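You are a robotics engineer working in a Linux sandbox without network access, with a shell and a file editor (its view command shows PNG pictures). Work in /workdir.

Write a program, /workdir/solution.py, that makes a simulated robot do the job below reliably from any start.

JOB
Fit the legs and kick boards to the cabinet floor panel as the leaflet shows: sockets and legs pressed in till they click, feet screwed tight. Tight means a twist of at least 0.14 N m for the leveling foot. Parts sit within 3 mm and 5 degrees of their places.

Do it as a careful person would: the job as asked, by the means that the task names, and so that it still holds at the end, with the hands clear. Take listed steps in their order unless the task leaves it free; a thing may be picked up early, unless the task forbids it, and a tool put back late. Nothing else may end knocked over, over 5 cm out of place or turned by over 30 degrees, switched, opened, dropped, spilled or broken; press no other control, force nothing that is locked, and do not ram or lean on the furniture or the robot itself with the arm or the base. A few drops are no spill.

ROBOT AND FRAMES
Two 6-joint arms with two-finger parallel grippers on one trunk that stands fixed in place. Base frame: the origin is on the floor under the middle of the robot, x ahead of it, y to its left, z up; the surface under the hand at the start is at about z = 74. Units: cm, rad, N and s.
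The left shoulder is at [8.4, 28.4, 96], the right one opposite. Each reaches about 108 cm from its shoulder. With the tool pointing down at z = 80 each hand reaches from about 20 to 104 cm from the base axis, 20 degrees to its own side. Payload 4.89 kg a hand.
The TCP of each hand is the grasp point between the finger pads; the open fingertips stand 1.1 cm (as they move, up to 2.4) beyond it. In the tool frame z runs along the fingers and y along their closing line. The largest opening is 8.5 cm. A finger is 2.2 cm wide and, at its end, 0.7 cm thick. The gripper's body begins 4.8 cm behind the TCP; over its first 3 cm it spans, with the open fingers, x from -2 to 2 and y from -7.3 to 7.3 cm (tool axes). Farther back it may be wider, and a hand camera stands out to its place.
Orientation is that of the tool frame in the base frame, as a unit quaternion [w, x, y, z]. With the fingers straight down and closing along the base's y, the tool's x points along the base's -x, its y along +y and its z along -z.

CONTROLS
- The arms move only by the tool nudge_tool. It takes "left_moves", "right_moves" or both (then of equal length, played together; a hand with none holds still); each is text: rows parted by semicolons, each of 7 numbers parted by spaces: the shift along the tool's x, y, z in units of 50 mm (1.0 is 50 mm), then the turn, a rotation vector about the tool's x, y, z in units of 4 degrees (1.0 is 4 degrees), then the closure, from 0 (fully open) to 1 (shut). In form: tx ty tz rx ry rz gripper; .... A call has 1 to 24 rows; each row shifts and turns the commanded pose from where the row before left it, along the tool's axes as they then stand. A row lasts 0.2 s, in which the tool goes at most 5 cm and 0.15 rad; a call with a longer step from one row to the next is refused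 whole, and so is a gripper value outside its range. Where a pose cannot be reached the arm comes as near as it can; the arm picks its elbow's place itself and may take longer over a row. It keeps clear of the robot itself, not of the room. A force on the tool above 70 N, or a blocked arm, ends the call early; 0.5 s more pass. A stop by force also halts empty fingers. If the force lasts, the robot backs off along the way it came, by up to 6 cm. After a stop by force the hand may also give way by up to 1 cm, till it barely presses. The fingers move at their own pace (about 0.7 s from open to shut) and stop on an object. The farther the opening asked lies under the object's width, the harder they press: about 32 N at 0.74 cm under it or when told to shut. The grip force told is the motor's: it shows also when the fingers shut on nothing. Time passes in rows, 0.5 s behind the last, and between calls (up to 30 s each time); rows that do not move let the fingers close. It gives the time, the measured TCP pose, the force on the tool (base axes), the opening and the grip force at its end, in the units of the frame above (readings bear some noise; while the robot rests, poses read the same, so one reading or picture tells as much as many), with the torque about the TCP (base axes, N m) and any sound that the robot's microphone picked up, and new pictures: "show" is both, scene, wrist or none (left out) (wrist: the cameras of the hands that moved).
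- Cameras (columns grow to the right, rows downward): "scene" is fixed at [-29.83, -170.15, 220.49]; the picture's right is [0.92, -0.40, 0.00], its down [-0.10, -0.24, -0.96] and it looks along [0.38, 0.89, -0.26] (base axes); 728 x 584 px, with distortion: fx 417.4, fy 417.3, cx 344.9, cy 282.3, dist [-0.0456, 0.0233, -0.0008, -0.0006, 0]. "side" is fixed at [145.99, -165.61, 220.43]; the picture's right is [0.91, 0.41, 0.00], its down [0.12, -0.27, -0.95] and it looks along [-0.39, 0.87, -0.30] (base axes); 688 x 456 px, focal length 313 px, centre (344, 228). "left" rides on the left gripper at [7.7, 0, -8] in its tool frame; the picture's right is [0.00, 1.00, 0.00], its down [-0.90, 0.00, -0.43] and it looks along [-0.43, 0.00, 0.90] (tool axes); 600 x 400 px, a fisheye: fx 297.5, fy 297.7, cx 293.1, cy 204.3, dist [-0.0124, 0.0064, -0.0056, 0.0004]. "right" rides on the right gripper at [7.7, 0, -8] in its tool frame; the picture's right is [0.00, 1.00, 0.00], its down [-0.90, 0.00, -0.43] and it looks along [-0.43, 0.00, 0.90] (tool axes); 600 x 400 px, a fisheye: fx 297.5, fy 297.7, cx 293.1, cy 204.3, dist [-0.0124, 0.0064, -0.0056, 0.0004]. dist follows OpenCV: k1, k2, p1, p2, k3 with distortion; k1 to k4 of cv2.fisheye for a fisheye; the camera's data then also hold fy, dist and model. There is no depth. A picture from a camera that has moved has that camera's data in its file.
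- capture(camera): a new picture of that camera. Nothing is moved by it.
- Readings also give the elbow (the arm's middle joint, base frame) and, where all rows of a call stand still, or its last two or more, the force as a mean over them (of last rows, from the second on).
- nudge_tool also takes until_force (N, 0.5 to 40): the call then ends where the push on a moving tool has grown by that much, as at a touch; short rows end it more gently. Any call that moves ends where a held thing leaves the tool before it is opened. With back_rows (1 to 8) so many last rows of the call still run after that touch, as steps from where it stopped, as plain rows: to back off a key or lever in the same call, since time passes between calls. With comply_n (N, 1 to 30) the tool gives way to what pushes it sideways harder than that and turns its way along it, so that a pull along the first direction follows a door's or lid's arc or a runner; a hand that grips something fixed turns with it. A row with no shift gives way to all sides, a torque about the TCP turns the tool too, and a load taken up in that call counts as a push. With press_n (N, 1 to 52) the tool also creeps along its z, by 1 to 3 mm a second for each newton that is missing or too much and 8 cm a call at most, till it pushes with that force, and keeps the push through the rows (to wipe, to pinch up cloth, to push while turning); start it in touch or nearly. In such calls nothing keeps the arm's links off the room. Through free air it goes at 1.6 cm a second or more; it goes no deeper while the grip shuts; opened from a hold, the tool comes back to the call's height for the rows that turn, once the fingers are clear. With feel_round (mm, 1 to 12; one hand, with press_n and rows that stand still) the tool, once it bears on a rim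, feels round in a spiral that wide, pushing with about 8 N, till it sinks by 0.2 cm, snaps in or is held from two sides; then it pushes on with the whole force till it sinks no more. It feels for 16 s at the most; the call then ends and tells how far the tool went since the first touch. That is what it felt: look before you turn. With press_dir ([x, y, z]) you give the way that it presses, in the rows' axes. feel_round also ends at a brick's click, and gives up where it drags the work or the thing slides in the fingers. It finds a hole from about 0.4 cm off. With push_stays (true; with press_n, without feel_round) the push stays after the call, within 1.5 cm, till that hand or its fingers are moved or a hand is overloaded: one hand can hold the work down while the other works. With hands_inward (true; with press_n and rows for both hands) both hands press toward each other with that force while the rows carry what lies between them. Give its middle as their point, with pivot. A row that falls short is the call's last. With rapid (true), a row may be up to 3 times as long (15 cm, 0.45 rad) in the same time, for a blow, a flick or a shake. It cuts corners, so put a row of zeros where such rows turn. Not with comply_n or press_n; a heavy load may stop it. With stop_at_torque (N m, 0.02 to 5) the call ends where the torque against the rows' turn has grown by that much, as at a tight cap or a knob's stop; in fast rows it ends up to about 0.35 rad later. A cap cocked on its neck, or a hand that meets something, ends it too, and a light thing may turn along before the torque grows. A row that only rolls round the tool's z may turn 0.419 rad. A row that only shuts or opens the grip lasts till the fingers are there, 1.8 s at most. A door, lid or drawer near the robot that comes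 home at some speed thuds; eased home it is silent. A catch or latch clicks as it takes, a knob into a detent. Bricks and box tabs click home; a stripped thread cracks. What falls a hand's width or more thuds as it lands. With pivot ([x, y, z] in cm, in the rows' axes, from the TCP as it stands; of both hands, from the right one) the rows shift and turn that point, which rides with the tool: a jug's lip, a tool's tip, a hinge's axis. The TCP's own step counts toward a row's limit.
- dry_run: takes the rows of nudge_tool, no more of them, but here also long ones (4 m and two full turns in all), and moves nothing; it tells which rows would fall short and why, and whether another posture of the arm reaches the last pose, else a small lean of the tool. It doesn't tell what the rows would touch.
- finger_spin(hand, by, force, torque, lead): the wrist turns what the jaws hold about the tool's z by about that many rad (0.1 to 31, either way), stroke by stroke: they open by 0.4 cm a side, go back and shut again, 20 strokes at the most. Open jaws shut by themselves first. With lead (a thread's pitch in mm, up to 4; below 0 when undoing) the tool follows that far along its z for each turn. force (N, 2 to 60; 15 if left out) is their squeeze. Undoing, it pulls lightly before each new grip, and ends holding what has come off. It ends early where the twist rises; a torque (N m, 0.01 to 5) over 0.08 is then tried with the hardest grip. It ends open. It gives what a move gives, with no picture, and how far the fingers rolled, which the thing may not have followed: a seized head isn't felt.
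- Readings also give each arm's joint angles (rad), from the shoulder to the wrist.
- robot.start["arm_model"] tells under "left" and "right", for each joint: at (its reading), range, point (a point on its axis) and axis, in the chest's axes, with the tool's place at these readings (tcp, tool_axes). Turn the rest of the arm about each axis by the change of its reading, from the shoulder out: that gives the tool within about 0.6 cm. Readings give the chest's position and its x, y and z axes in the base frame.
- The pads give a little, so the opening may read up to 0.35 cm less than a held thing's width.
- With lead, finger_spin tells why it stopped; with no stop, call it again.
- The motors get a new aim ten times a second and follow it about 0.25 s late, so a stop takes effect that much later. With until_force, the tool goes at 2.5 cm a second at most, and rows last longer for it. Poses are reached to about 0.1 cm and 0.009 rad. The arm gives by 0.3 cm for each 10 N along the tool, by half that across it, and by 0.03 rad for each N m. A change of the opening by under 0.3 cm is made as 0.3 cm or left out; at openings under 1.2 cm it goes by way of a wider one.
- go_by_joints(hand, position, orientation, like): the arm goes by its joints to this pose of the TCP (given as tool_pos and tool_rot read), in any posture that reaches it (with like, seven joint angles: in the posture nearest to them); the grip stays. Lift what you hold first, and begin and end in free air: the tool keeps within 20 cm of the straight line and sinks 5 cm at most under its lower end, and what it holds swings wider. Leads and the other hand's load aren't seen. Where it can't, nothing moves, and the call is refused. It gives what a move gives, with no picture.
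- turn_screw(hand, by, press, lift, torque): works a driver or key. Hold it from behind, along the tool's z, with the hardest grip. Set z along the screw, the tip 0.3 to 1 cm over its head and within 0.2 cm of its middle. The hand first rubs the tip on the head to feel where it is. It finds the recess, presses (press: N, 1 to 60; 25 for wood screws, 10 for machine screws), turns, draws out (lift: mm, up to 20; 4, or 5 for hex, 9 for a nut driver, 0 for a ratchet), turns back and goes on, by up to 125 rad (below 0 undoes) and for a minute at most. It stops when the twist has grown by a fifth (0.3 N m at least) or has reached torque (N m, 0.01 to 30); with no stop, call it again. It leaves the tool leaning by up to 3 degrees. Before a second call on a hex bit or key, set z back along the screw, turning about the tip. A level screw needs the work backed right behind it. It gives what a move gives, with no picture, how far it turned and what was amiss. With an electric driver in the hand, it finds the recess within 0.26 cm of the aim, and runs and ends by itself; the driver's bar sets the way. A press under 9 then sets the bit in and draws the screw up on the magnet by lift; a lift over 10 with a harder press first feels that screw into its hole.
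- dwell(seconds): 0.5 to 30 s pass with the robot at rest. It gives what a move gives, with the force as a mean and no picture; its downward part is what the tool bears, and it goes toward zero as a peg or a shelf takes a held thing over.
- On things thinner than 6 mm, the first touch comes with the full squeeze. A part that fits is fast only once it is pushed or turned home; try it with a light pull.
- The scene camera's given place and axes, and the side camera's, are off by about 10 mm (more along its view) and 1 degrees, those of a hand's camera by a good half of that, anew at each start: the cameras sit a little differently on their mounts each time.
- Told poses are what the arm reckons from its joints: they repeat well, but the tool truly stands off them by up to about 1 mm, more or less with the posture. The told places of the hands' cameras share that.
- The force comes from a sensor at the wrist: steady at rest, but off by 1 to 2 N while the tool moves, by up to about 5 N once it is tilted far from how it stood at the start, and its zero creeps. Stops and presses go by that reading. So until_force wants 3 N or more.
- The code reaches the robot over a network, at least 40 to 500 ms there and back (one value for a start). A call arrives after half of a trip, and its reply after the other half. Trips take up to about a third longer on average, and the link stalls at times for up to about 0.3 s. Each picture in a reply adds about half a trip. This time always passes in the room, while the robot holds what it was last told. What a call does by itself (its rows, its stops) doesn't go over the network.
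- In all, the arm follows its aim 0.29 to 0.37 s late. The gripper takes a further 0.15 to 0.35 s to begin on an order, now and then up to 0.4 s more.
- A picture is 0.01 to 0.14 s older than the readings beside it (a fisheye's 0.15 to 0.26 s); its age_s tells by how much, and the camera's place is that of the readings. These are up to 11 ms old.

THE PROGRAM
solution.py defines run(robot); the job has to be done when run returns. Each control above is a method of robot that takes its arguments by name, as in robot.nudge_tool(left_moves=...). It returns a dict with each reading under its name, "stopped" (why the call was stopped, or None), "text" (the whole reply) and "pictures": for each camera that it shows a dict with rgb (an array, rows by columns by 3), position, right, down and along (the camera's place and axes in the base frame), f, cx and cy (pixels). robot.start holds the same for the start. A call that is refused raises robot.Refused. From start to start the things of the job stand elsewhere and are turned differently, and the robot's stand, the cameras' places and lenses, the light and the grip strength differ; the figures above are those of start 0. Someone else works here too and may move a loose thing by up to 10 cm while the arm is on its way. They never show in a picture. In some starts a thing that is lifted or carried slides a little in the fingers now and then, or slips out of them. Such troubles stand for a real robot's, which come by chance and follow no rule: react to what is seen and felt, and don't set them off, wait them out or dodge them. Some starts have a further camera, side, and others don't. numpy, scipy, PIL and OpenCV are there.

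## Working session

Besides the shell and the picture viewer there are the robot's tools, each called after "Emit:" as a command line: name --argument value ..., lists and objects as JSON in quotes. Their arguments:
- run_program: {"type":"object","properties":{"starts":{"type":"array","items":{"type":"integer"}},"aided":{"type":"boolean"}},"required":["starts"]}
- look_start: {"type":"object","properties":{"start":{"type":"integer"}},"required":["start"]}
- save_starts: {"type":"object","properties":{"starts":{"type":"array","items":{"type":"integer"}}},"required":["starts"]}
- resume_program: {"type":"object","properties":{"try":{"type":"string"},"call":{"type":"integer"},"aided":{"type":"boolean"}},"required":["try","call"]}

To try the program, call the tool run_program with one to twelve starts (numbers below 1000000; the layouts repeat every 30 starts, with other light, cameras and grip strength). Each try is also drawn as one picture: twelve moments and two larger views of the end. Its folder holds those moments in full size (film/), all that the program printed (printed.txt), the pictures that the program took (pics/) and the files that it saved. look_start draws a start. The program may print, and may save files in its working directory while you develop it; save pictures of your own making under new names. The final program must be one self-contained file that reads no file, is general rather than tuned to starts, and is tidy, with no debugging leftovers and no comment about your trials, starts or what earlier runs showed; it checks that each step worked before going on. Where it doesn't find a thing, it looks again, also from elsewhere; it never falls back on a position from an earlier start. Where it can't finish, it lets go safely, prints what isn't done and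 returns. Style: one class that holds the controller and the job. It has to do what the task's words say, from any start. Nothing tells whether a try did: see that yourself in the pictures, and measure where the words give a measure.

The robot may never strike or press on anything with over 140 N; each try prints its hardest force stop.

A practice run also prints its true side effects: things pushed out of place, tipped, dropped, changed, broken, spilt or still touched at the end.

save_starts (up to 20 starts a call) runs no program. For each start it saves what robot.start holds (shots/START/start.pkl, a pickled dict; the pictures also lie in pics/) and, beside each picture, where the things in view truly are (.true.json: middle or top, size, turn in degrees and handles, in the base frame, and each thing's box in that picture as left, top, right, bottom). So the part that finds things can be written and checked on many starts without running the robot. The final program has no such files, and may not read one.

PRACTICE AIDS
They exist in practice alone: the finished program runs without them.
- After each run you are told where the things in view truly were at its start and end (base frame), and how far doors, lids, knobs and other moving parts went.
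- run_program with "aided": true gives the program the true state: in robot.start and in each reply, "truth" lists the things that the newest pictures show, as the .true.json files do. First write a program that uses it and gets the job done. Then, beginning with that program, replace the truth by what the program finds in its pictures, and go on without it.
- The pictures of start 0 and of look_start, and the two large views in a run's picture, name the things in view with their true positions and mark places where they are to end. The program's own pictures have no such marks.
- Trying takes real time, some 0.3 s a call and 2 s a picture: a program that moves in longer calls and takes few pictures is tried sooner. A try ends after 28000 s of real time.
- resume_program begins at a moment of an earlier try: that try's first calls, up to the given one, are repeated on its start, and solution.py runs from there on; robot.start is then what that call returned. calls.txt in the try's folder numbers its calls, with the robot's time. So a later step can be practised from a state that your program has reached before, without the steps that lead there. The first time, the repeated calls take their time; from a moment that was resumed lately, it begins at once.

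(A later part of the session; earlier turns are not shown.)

```bash
cd /workdir && ls -la . dev dev/job runs
```

```text
.:
total 40
drwxr-xr-x  8 agent agent 4096 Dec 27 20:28 .
drwxr-xr-x 22 root  root  4096 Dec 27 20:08 ..
drwxr-xr-x  4 agent agent 4096 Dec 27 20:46 dev
drwxr-xr-x  2 agent agent 4096 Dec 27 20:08 pics
drwxr-xr-x  9 agent agent 4096 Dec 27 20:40 runs
drwxr-xr-x 32 agent agent 4096 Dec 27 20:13 shots
-rw-r--r--  1 agent agent 2189 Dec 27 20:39 solution.py
drwxr-xr-x  3 agent agent 4096 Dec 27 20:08 start0
drwxr-xr-x  2 agent agent 4096 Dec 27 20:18 view

dev:
total 72
drwxr-xr-x 4 agent agent 4096 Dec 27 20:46 .
drwxr-xr-x 8 agent agent 4096 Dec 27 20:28 ..
drwxr-xr-x 2 agent agent 4096 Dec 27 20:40 __pycache__
-rw-r--r-- 1 agent agent 4506 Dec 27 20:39 base.py
-rw-r--r-- 1 agent agent 1381 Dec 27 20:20 cal0.py
-rw-r--r-- 1 agent agent  176 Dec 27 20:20 cal0_right.npy
drwxr-xr-x 2 agent agent 4096 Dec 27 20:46 job
-rw-r--r-- 1 agent agent 1016 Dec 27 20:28 kin.py
-rw-r--r-- 1 agent agent 2258 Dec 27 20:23 m1.py
-rw-r--r-- 1 agent agent 2412 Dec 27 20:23 m2.py
-rw-r--r-- 1 agent agent  232 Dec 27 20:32 m3.py
-rw-r--r-- 1 agent agent  849 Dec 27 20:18 mo.py
-rw-r--r-- 1 agent agent  422 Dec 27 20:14 mont.py
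-rw-r--r-- 1 agent agent  624 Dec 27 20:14 summ.py
-rw-r--r-- 1 agent agent  868 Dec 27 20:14 summ2.py
-rw-r--r-- 1 agent agent  344 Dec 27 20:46 t_kin.py
-rw-r--r-- 1 agent agent 2384 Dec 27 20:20 vis.py

dev/job:
total 16
drwxr-xr-x 2 agent agent 4096 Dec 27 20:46 .
drwxr-xr-x 4 agent agent 4096 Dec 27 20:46 ..
-rw-r--r-- 1 agent agent 7006 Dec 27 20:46 a_geometry.py

runs:
total 36
drwxr-xr-x 9 agent agent 4096 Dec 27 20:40 .
drwxr-xr-x 8 agent agent 4096 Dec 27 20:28 ..
drwxr-xr-x 4 agent agent 4096 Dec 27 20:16 003_start0
drwxr-xr-x 4 agent agent 4096 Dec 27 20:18 004_start0
drwxr-xr-x 4 agent agent 4096 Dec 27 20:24 005_start0
drwxr-xr-x 4 agent agent 4096 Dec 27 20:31 006_start0
drwxr-xr-x 3 agent agent 4096 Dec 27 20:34 007_start0
drwxr-xr-x 4 agent agent 4096 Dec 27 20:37 008_start22
drwxr-xr-x 4 agent agent 4096 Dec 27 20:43 009_start22
```

```bash
cd /workdir && cat dev/job/a_geometry.py && cat dev/t_kin.py && cat dev/kin.py
```

```text
"""Fits sockets, legs, kick boards, corner connector and feet to a cabinet floor panel.

The hand cameras are calibrated on the panel's holes. Every part is then found by matching the
edges of a small solid model in several pictures. Grasps and paths are chosen with the arms'
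kinematics and the same solids, and each step is checked by sight, sound or feel.
Lengths are in cm, poses are 4 x 4 matrices in the robot's base frame.
"""
from itertools import product
from types import SimpleNamespace as Record

import cv2
import numpy as np
from scipy.optimize import least_squares
from scipy.spatial.transform import Rotation

X, Y, Z = np.eye(3)
SIDE = {"left": 1, "right": -1}


# ---------------------------------------------------------------------------------- poses

def unit(v):
    return v / (np.linalg.norm(v, axis=-1, keepdims=True) + 1e-12)


def frame(position=(0, 0, 0), rotation=np.eye(3)):
    """A pose, or a stack of poses, from positions and rotation matrices."""
    position, rotation = np.asarray(position, float), np.asarray(rotation, float)
    pose = np.zeros(np.broadcast_shapes(position.shape[:-1], rotation.shape[:-2]) + (4, 4))
    pose[..., :3, :3], pose[..., :3, 3], pose[..., 3, 3] = rotation, position, 1
    return pose


def shift(x, y, z):
    return frame(np.stack(np.broadcast_arrays(x, y, z), -1))


def turn(axis, degrees):
    vectors = np.radians(degrees)[..., None] * np.asarray(axis, float)
    matrices = Rotation.from_rotvec(vectors.reshape(-1, 3)).as_matrix()
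    return frame(rotation=matrices.reshape(vectors.shape + (3,)))


def inverse(pose):
    back = np.swapaxes(pose[..., :3, :3], -1, -2)
    return frame(-(back @ pose[..., :3, 3:])[..., 0], back)


def place(pose, points):
    """Points given in a pose's axes, in the outer axes."""
    return points @ np.swapaxes(pose[..., :3, :3], -1, -2) + pose[..., None, :3, 3]


def moved(pose, offset):
    """The pose shifted along the outer axes."""
    return frame(pose[..., :3, 3] + offset, pose[..., :3, :3])


def varied(pose, change):
    """The pose shifted by change[:3] and turned about its origin by change[3:] (outer axes)."""
    spin = Rotation.from_rotvec(change[..., 3:].reshape(-1, 3)).as_matrix()
    spin = spin.reshape(change.shape[:-1] + (3, 3))
    return frame(pose[..., :3, 3] + change[..., :3], spin @ pose[..., :3, :3])


def difference(start, end):
    """The change that varied() needs to bring start to end."""
    spin = Rotation.from_matrix(end[:3, :3] @ start[:3, :3].T).as_rotvec()
    return np.r_[end[:3, 3] - start[:3, 3], spin]


def apart(a, b):
    """Distance in cm and angle in degrees between two poses."""
    change = difference(a, b)
    return np.linalg.norm(change[:3]), np.degrees(np.linalg.norm(change[3:]))


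def between(start, end, step, angle=7.5):
    """Poses along the straight way from start (left out) to end."""
    length, degrees = apart(start, end)
    count = int(max(1, np.ceil(length / step), np.ceil(degrees / angle)))
    return varied(start, np.arange(1, count + 1)[:, None] / count * difference(start, end))


def heading(vector):
    return np.degrees(np.arctan2(vector[..., 1], vector[..., 0]))


def lean(vector):
    """Degrees between a unit vector and straight up."""
    return np.degrees(np.arccos(np.clip(vector[..., 2], -1, 1)))


DOWN = turn(Y, 180.0)


# ----------------------------------------------------------------------------------- arms

PAN_AXIS = np.array([6.0, 42.0, 96.0])
UPPER_ARM, FOREARM, WRIST_ASIDE, WRIST_LINK, HAND_LENGTH = 42.5, 39.2, 13.4, 10.0, 24.2


def solve_arm(hand, tool):
    """Joint angles (elbow up), whether they are safely reached, and balls that cover the arm."""
    mirror = np.array([1, SIDE[hand], 1])
    x, z = tool[..., :3, 0] * mirror, tool[..., :3, 2] * mirror
    wrist = tool[..., :3, 3] * mirror - PAN_AXIS - HAND_LENGTH * z
    radius = np.maximum(np.hypot(wrist[..., 0], wrist[..., 1]), 20)
    pan = np.arctan2(wrist[..., 1], wrist[..., 0]) + np.arcsin(WRIST_ASIDE / radius)
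    out = np.stack([np.cos(pan), np.sin(pan), 0 * pan], -1)
    aside = np.cross(Z, out)
    link = unit(np.cross(z, aside))
    knuckle = wrist - WRIST_LINK * link
    ahead, height = (knuckle * out).sum(-1), knuckle[..., 2]
    bend = (ahead ** 2 + height ** 2 - UPPER_ARM ** 2 - FOREARM ** 2) / (2 * UPPER_ARM * FOREARM)
    elbow = np.arccos(np.clip(bend, -1, 1))
    lift = np.arctan2(ahead, height) - np.arctan2(FOREARM * np.sin(elbow),
                                                  UPPER_ARM + FOREARM * np.cos(elbow))
    pitch = np.pi / 2 - np.arctan2((link * out).sum(-1), link[..., 2])
    pitch = (pitch + np.pi) % (2 * np.pi) - np.pi
    swing = np.arccos(np.clip(-(z * aside).sum(-1), -1, 1))
    roll = np.arctan2((x * np.cross(z, link)).sum(-1), -(x * link).sum(-1))
    reached = ((elbow > 0.24) & (elbow < 2.45) & (np.abs(swing - np.pi / 2) < 1.15)
               & (np.abs(roll) < 2.93) & (pitch > -1.1) & (pitch < 1.65) & (radius > 30))
    forearm_end = knuckle + 12.7 * aside
    along = np.sin(lift + elbow)[..., None] * out + np.cos(lift + elbow)[..., None] * Z
    balls = np.stack([wrist + 3 * z, wrist - 2 * z, wrist - 5 * link, knuckle, knuckle - 2 * link,
                      knuckle + 6 * aside, forearm_end, forearm_end - 8 * along,
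                      forearm_end - 16 * along], -2)
    return Record(angles=np.stack([pan, pitch, swing, roll], -1), elbow=elbow, reached=reached,
                  balls=(balls + PAN_AXIS) * mirror)


def wrist_rotation(hand, angles):
    """The tool's rotation for the pan, pitch, swing and roll that solve_arm gives."""
    pan, pitch, swing, roll = np.degrees(np.moveaxis(angles, -1, 0))
    pose = turn(Z, pan) @ turn(Y, -pitch) @ turn(X, swing - 90) @ turn(Z, -roll) @ DOWN
    mirror = np.diag([1.0, SIDE[hand], 1.0])
    return mirror @ pose[..., :3, :3] @ mirror


def fingertip(gap):
    """How far the fingertips stand beyond the TCP at this opening."""
    return 2.4 - 1.3 * (gap / 8.5) ** 2.5


def hand_balls(gap):
    """Balls (x, y, z, radius in the tool's axes) that cover the hand at this opening."""
    y, tip = gap / 2, fingertip(gap)
    hinge = np.array([np.interp(gap, [0, 4.2, 8.5], values)
                      for values in ([5.6, 6.2, 6.3], [-6.2, -7.4, -8.7])])
    half = [(x, y + 0.35, tip - z, 0.35) for x in (-0.78, 0, 0.78) for z in (0.33, 1, 1.8, 2.6, 3.4)]
    half += [(x, y + 0.95, tip - z, 0.45) for x in (-0.6, 0.6) for z in (1.15, 2.1, 3.1, 4.1)]
    for x in (-0.75, 0.75):
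        half += [(x, *(np.array([y + 2.3, tip - 5.0]) * (1 - t) + hinge * t), 0.9)
                 for t in (0, 0.33, 0.66, 1)]
        half += [(x * 1.6, y + 0.8, tip - 5.1, 0.8), (x * 1.6, y / 2 + 1.2, -5.0, 0.8)]
        half += [(x, 1.2, -6.1, 1.35), (x, 2.8, -8.0, 1.4)]
    whole = [(0, 0, z, 3.9) for z in (-11.8, -14.5, -17.5)]
    whole += [(8.1, 0, -9.9, 2.1), (5.3, 0, -11.5, 1.3), (-4.3, 0, -9.3, 1.9), (-4.3, 0, -11, 1.9)]
    return np.array(half + [(x, -y, z, r) for x, y, z, r in half] + whole)
exec(open('/workdir/dev/job/a_geometry.py').read())
rng=np.random.default_rng(0)
for h in SIDE:
    T=varied(shift(70,0,90)@DOWN,rng.normal(size=(500,6))*[8,8,5,.4,.4,1.2]); s=solve_arm(h,T)
    print(s.reached.mean(),np.abs(wrist_rotation(h,s.angles)-T[:,:3,:3])[s.reached].max())
print(solve_arm('right',shift(92,-10,100)@turn(Y,-20.)@DOWN))
import numpy as np
def ik(side,p,R):
    """joint angles (6) or None; side=+1 left, -1 right"""
    m=np.array([1,side,1.]); p=np.asarray(p)*m-[6,42,96]; z=R[:,2]*m; x=R[:,0]*m
    W=p-24.2*z; rho=np.hypot(W[0],W[1]); pan=np.arctan2(W[1],W[0])+np.arcsin(13.4/rho)
    er=np.array([np.cos(pan),np.sin(pan),0]); n=np.array([-er[1],er[0],0])
    a=np.cross(z,n); s5=np.linalg.norm(a); a/=s5
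    w=W-10*a; r,h=w@er,w[2]; c=(r*r+h*h-42.5**2-39.2**2)/(2*42.5*39.2)
    if c>1: return None
    q3=np.arccos(c); q1=np.arctan2(r,h)-np.arctan2(39.2*np.sin(q3),42.5+39.2*c)
    q4=q1+q3+np.pi/2-np.arctan2(a@er,a[2]); q5=np.arctan2(s5,-z@n); q6=np.arctan2(x@np.cross(z,a),-x@a)
    return np.array([-pan,q1,q3,q4,q5,q6])
if __name__=='__main__':
    from base import *
    print(ik(1,[63.29,38.33,98.94],DOWN),[-0.173, 0.22, 1.724, 1.944, 1.571, -0.173])
    print(ik(-1,[60.11,-22.45,108.64],DOWN),[0.112, 0.166, 1.534, 1.702, 1.571, 0.11])
    print(ik(-1,[92,-10,100],Ry(-20)@DOWN),[0.23, 0.939, 0.677, 1.96, 1.649, 0.218])
```

```bash
cd /workdir && cat dev/base.py dev/vis.py dev/cal0.py dev/mo.py
```

```text
import numpy as np, cv2, pickle, os, time
from scipy.spatial.transform import Rotation as Rot
DOWN=np.diag([-1.,1,-1])
def q2R(q): return Rot.from_quat([q[1],q[2],q[3],q[0]]).as_matrix()
def Rz(a): return Rot.from_euler('z',a,degrees=True).as_matrix()
def Ry(a): return Rot.from_euler('y',a,degrees=True).as_matrix()
def Rx(a): return Rot.from_euler('x',a,degrees=True).as_matrix()
class B:
    def __init__(s,robot):
        s.r=robot; s.last=robot.start; s.g={'left':0,'right':0}; s.t0=time.time(); s.verbose=True
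    def pose(s,h): return np.array(s.last[h+'_tool_pos']),q2R(s.last[h+'_tool_rot'])
    def show(s,h,tag=''):
        L=s.last
        extra=[l for l in L['text'].split('\n') if not l.startswith(('left','right','chest','clock','head','stopped'))]
        print(tag,h,'t',L['clock'],'p',L[h+'_tool_pos'],'F',L[h+'_contact_force'],'T',L[h+'_wrist_torque'],'gap',L[h+'_finger_gap'],L[h+'_grasp_force'],(L['stopped'] or '')[:60],extra or '')
    def move(s,h,p,R=None,step=4.5,hold=0,**kw):
        p0,R0=s.pose(h); p=np.array(p,float)
        if R is None: R=R0
        rv=Rot.from_matrix(R0.T@R).as_rotvec()
        n=int(max(1,np.ceil(np.linalg.norm(p-p0)/step),np.ceil(np.linalg.norm(rv)/0.14)))
        rows=[]
        for i in range(n):
            Ri=R0@Rot.from_rotvec(rv*i/n).as_matrix()
            t=Ri.T@(p-p0)/n/5
            rows.append(' '.join(f'{v:.5f}' for v in [*t,*(np.degrees(rv)/n/4),s.g[h]]))
        rows+=[f'0 0 0 0 0 0 {s.g[h]}']*hold
        for i in range(0,len(rows),24):
            s.last=s.r.nudge_tool(**{h+'_moves':';'.join(rows[i:i+24])},**kw)
            if s.last['stopped']: break
        p1,R1=s.pose(h)
        e=np.linalg.norm(p1-p); a=np.degrees(Rot.from_matrix(R.T@R1).magnitude())
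        if s.verbose or e>.5 or a>2 or s.last['stopped']: s.show(h,f'move err {e:.2f} {a:.2f}')
    def still(s,h,n=3,**kw):
        s.last=s.r.nudge_tool(**{h+'_moves':';'.join([f'0 0 0 0 0 0 {s.g[h]}']*n)},**kw); s.show(h,'still')
    def grip(s,h,gap):
        s.g[h]=round(float(np.clip(1-gap/8.5,0,1)),4); s.still(h,1)
    def snap(s,h,name):
        r=s.r.capture(camera=h)
        cv2.imwrite(name+'.png',r['pictures'][h]['rgb'][:,:,::-1])
        pickle.dump(dict(pic=r['pictures'][h],pose=s.pose(h) if h in('left','right') else None,truth=r.get('truth'),gap=s.last.get(h+'_finger_gap')),open(name+'.pkl','wb'))
        return r
    def look(s,h,target,dist,yaw=0,tilt=0):
        """camera axis through target; tilt=0 is the camera looking straight down"""
        R=Rz(yaw)@Ry(25.5-tilt)@DOWN
        cam=np.array(target)-dist*R@np.array([-.43,0,.903])
        s.move(h,cam-R@np.array([7.7,0,-8]),R)
    def truth(s,name=None):
        for t in s.last.get('truth',[]):
            if name is None or name in t['name']: print('   ',t['name'],t['centre'],t['yaw'],t['tilt'])
def path(b,h,poses,**kw):
    p0,R0=b.cmd if getattr(b,'cmd',None) else b.pose(h); rows=[]
    for p,R in poses:
        rows.append(' '.join(f'{v:.5f}' for v in [*(R0.T@(p-p0)/5),*(np.degrees(Rot.from_matrix(R0.T@R).as_rotvec())/4),b.g[h]])); p0,R0=p,R
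    b.last=b.r.nudge_tool(**{h+'_moves':';'.join(rows)},**kw); b.cmd=None if b.last['stopped'] else (p0,R0)
class C(B):
    """tracks the commanded pose"""
    def __init__(s,r): B.__init__(s,r); s.aim={h:s.pose(h) for h in('left','right')}
    def move(s,h,p,R=None,step=4.5,hold=2,**kw):
        p0,R0=s.aim[h]; p=np.array(p,float)
        if R is None: R=R0
        rv=Rot.from_matrix(R0.T@R).as_rotvec()
        n=int(max(1,np.ceil(np.linalg.norm(p-p0)/step),np.ceil(np.linalg.norm(rv)/0.14)))
        rows=[' '.join(f'{v:.5f}' for v in [*((R0@Rot.from_rotvec(rv*i/n).as_matrix()).T@(p-p0)/n/5),*(np.degrees(rv)/n/4),s.g[h]]) for i in range(n)]+[f'0 0 0 0 0 0 {s.g[h]}']*hold
        for i in range(0,len(rows),24):
            s.last=s.r.nudge_tool(**{h+'_moves':';'.join(rows[i:i+24])},**kw)
            if s.last['stopped']: break
        p1,R1=s.pose(h); e=np.linalg.norm(p1-p); a=np.degrees(Rot.from_matrix(R.T@R1).magnitude())
        if s.verbose or e>.2 or a>1 or s.last['stopped'] or 'heard' in s.last['text']: s.show(h,f'move err {e:.2f} {a:.2f}')
        s.aim[h]=(p,R)
        if s.last['stopped'] or ((e>.08 or a>.5) and np.linalg.norm(s.last[h+'_contact_force'])<3): s.aim[h]=s.pose(h)
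    def still(s,h,n=3,**kw):
        s.last=s.r.nudge_tool(**{h+'_moves':';'.join([f'0 0 0 0 0 0 {s.g[h]}']*n)},**kw)
        if kw or s.verbose or 'heard' in s.last['text']: s.show(h,'still')
        if kw: s.aim[h]=s.pose(h)
import numpy as np, cv2, pickle
from scipy.spatial.transform import Rotation as Rot
from scipy.optimize import least_squares
class V:
    def __init__(s,path,d=np.zeros(6)):
        D=pickle.load(open(path+'.pkl','rb')); p=s.p=D['pic']; s.D=D
        s.rgb=p['rgb']; s.R0=Rot.from_matrix(np.array([p['right'],p['down'],p['along']]).T).as_matrix(); s.c0=np.array(p['position']); s.set(d)
    def set(s,d):
        s.R=s.R0@Rot.from_rotvec(d[3:6]).as_matrix(); s.c=s.c0+s.R0@d[:3]; s.k=1+(d[6] if len(d)>6 else 0)
    def proj(s,P):
        q=(np.asarray(P,float)-s.c)@s.R; r=np.hypot(q[...,0],q[...,1])+1e-9; t=np.arctan2(r,q[...,2]); k=s.p['dist']; t2=t*t
        td=s.k*t*(1+t2*(k[0]+t2*(k[1]+t2*(k[2]+t2*k[3]))))/r
        return np.stack([s.p['f']*td*q[...,0]+s.p['cx'],s.p['fy']*td*q[...,1]+s.p['cy']],-1)
    def ray(s,uv):
        uv=np.asarray(uv,float); x=(uv[...,0]-s.p['cx'])/s.p['f']/s.k; y=(uv[...,1]-s.p['cy'])/s.p['fy']/s.k; td=np.hypot(x,y)+1e-9; t=td.copy(); k=s.p['dist']
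        for _ in range(6): t2=t*t; t=td/(1+t2*(k[0]+t2*(k[1]+t2*(k[2]+t2*k[3]))))
        return np.stack([np.sin(t)*x/td,np.sin(t)*y/td,np.cos(t)],-1)@s.R.T
    def onz(s,uv,z):
        r=s.ray(uv); return s.c+r*((z-s.c[2])/r[...,2])[...,None]
    def plane(s,o,ex,ey,w,h,res):
        a,b=np.meshgrid(np.arange(-w/2,w/2,res),np.arange(-h/2,h/2,res))
        uv=s.proj(np.array(o)+a[...,None]*np.array(ex)+b[...,None]*np.array(ey)).astype(np.float32)
        return cv2.remap(s.rgb,uv[...,0],uv[...,1],cv2.INTER_CUBIC)
def grid(im,w,h,res,step=1):
    im=im.copy(); ov=im.copy()
    for v in range(-int(w/2),int(w/2)+1,step):
        x=int(round((v+w/2)/res)); cv2.line(ov,(x,0),(x,im.shape[0]),(255,0,0) if v==0 else (0,255,255),1); cv2.putText(im,str(v),(x+2,10),0,.35,(255,0,255),1)
    for v in range(-int(h/2),int(h/2)+1,step):
        y=int(round((v+h/2)/res)); cv2.line(ov,(0,y),(im.shape[1],y),(255,0,0) if v==0 else (0,255,255),1); cv2.putText(im,str(v),(2,y-2),0,.35,(255,0,255),1)
    return cv2.addWeighted(im,.75,ov,.25,0)
def save(L,cols,g=1,name='a'):
    H=max(a.shape[0] for a in L); W=max(a.shape[1] for a in L)
    L=[np.pad((255*(a/255.)**g).astype('uint8'),((0,H-a.shape[0]),(0,W-a.shape[1]),(0,0))) for a in L]
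    while len(L)%cols: L.append(L[0]*0)
    cv2.imwrite(f'/workdir/view/{name}.png',np.vstack([np.hstack(L[i:i+cols]) for i in range(0,len(L),cols)])[:,:,::-1])
import sys; sys.path.insert(0,'dev')
from vis import *
d='runs/004_start0/'
vs=[V(d+f'p{i}') for i in range(6)]+[V(d+n) for n in ['c1','c2','c3','c4','c5','b0','b1','b2','b3']]
H0=np.array([[72.6,-0.2,75.8],[72,-18.6,75.8],[91,-1,75.8],[90.5,-19.5,75.8]])
def hole(v,P):
    res=.04; im=v.plane(P,[1,0,0],[0,1,0],6,6,res).astype(float)[...,0]
    bg=np.median(im); m=(im<.55*bg).astype('uint8')
    n,lab,st,ce=cv2.connectedComponentsWithStats(m)
    c=[i for i in range(1,n) if .5<st[i,4]*res*res<2.5 and abs(st[i,2]-st[i,3])<6]
    if len(c)!=1: return None
    p=P+np.array([*(ce[c[0]]*res-3),0]); return v.proj(p),2*np.sqrt(st[c[0],4]*res*res/np.pi)
obs=[]
for i,v in enumerate(vs):
    for j,P in enumerate(H0):
        r=hole(v,P)
        if r: obs.append((i,j,r[0])); print(i,j,np.round(v.onz(r[0],75.8),2),round(r[1],2))
for free in (0,1):
  def f(x):
    dd=np.r_[x[:6],x[15]*free]
    for v in vs: v.set(dd)
    H=np.c_[x[6:14].reshape(4,2),np.full(4,x[14])]
    return np.concatenate([vs[i].proj(H[j])-uv for i,j,uv in obs])
  r=least_squares(f,np.r_[np.zeros(6),H0[:,:2].ravel(),75.8,0],loss='soft_l1',f_scale=.5)
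  print(np.round(r.x,4),np.std(r.fun),np.median(abs(r.fun)))
  H=r.x[6:14].reshape(4,2); print(np.round(np.linalg.norm(H[:,None]-H,axis=2),2),H.mean(0))
  if not free: np.save('dev/cal0_right.npy',r.x[:6]); print(np.round(r.fun.reshape(-1,2),1).tolist())
import cv2,numpy as np,sys
# usage: mo.py dir cols scale gamma names... (name or name:x0,y0,x1,y1 in the rotated picture)
d,cols,sc,g=sys.argv[1],int(sys.argv[2]),float(sys.argv[3]),float(sys.argv[4])
L=[]
for n in sys.argv[5:]:
    n,*c=n.split(':')
    a=cv2.imread(f'{d}/{n}.png')
    if a.shape[:2]==(400,600): a=cv2.rotate(a,cv2.ROTATE_180)
    if c: x0,y0,x1,y1=map(int,c[0].split(',')); a=a[y0:y1,x0:x1]
    a=cv2.resize((255*(a/255.)**g).astype('uint8'),None,fx=sc,fy=sc,interpolation=cv2.INTER_CUBIC)
    cv2.putText(a,n.split('/')[-1],(4,16),0,.55,(0,255,255),1); L.append(a)
H=max(a.shape[0] for a in L); W=max(a.shape[1] for a in L)
L=[np.pad(a,((0,H-a.shape[0]),(0,W-a.shape[1]),(0,0))) for a in L]
while len(L)%cols: L.append(L[0]*0)
cv2.imwrite('/workdir/view/a.png',np.vstack([np.hstack(L[i:i+cols]) for i in range(0,len(L),cols)]))
```

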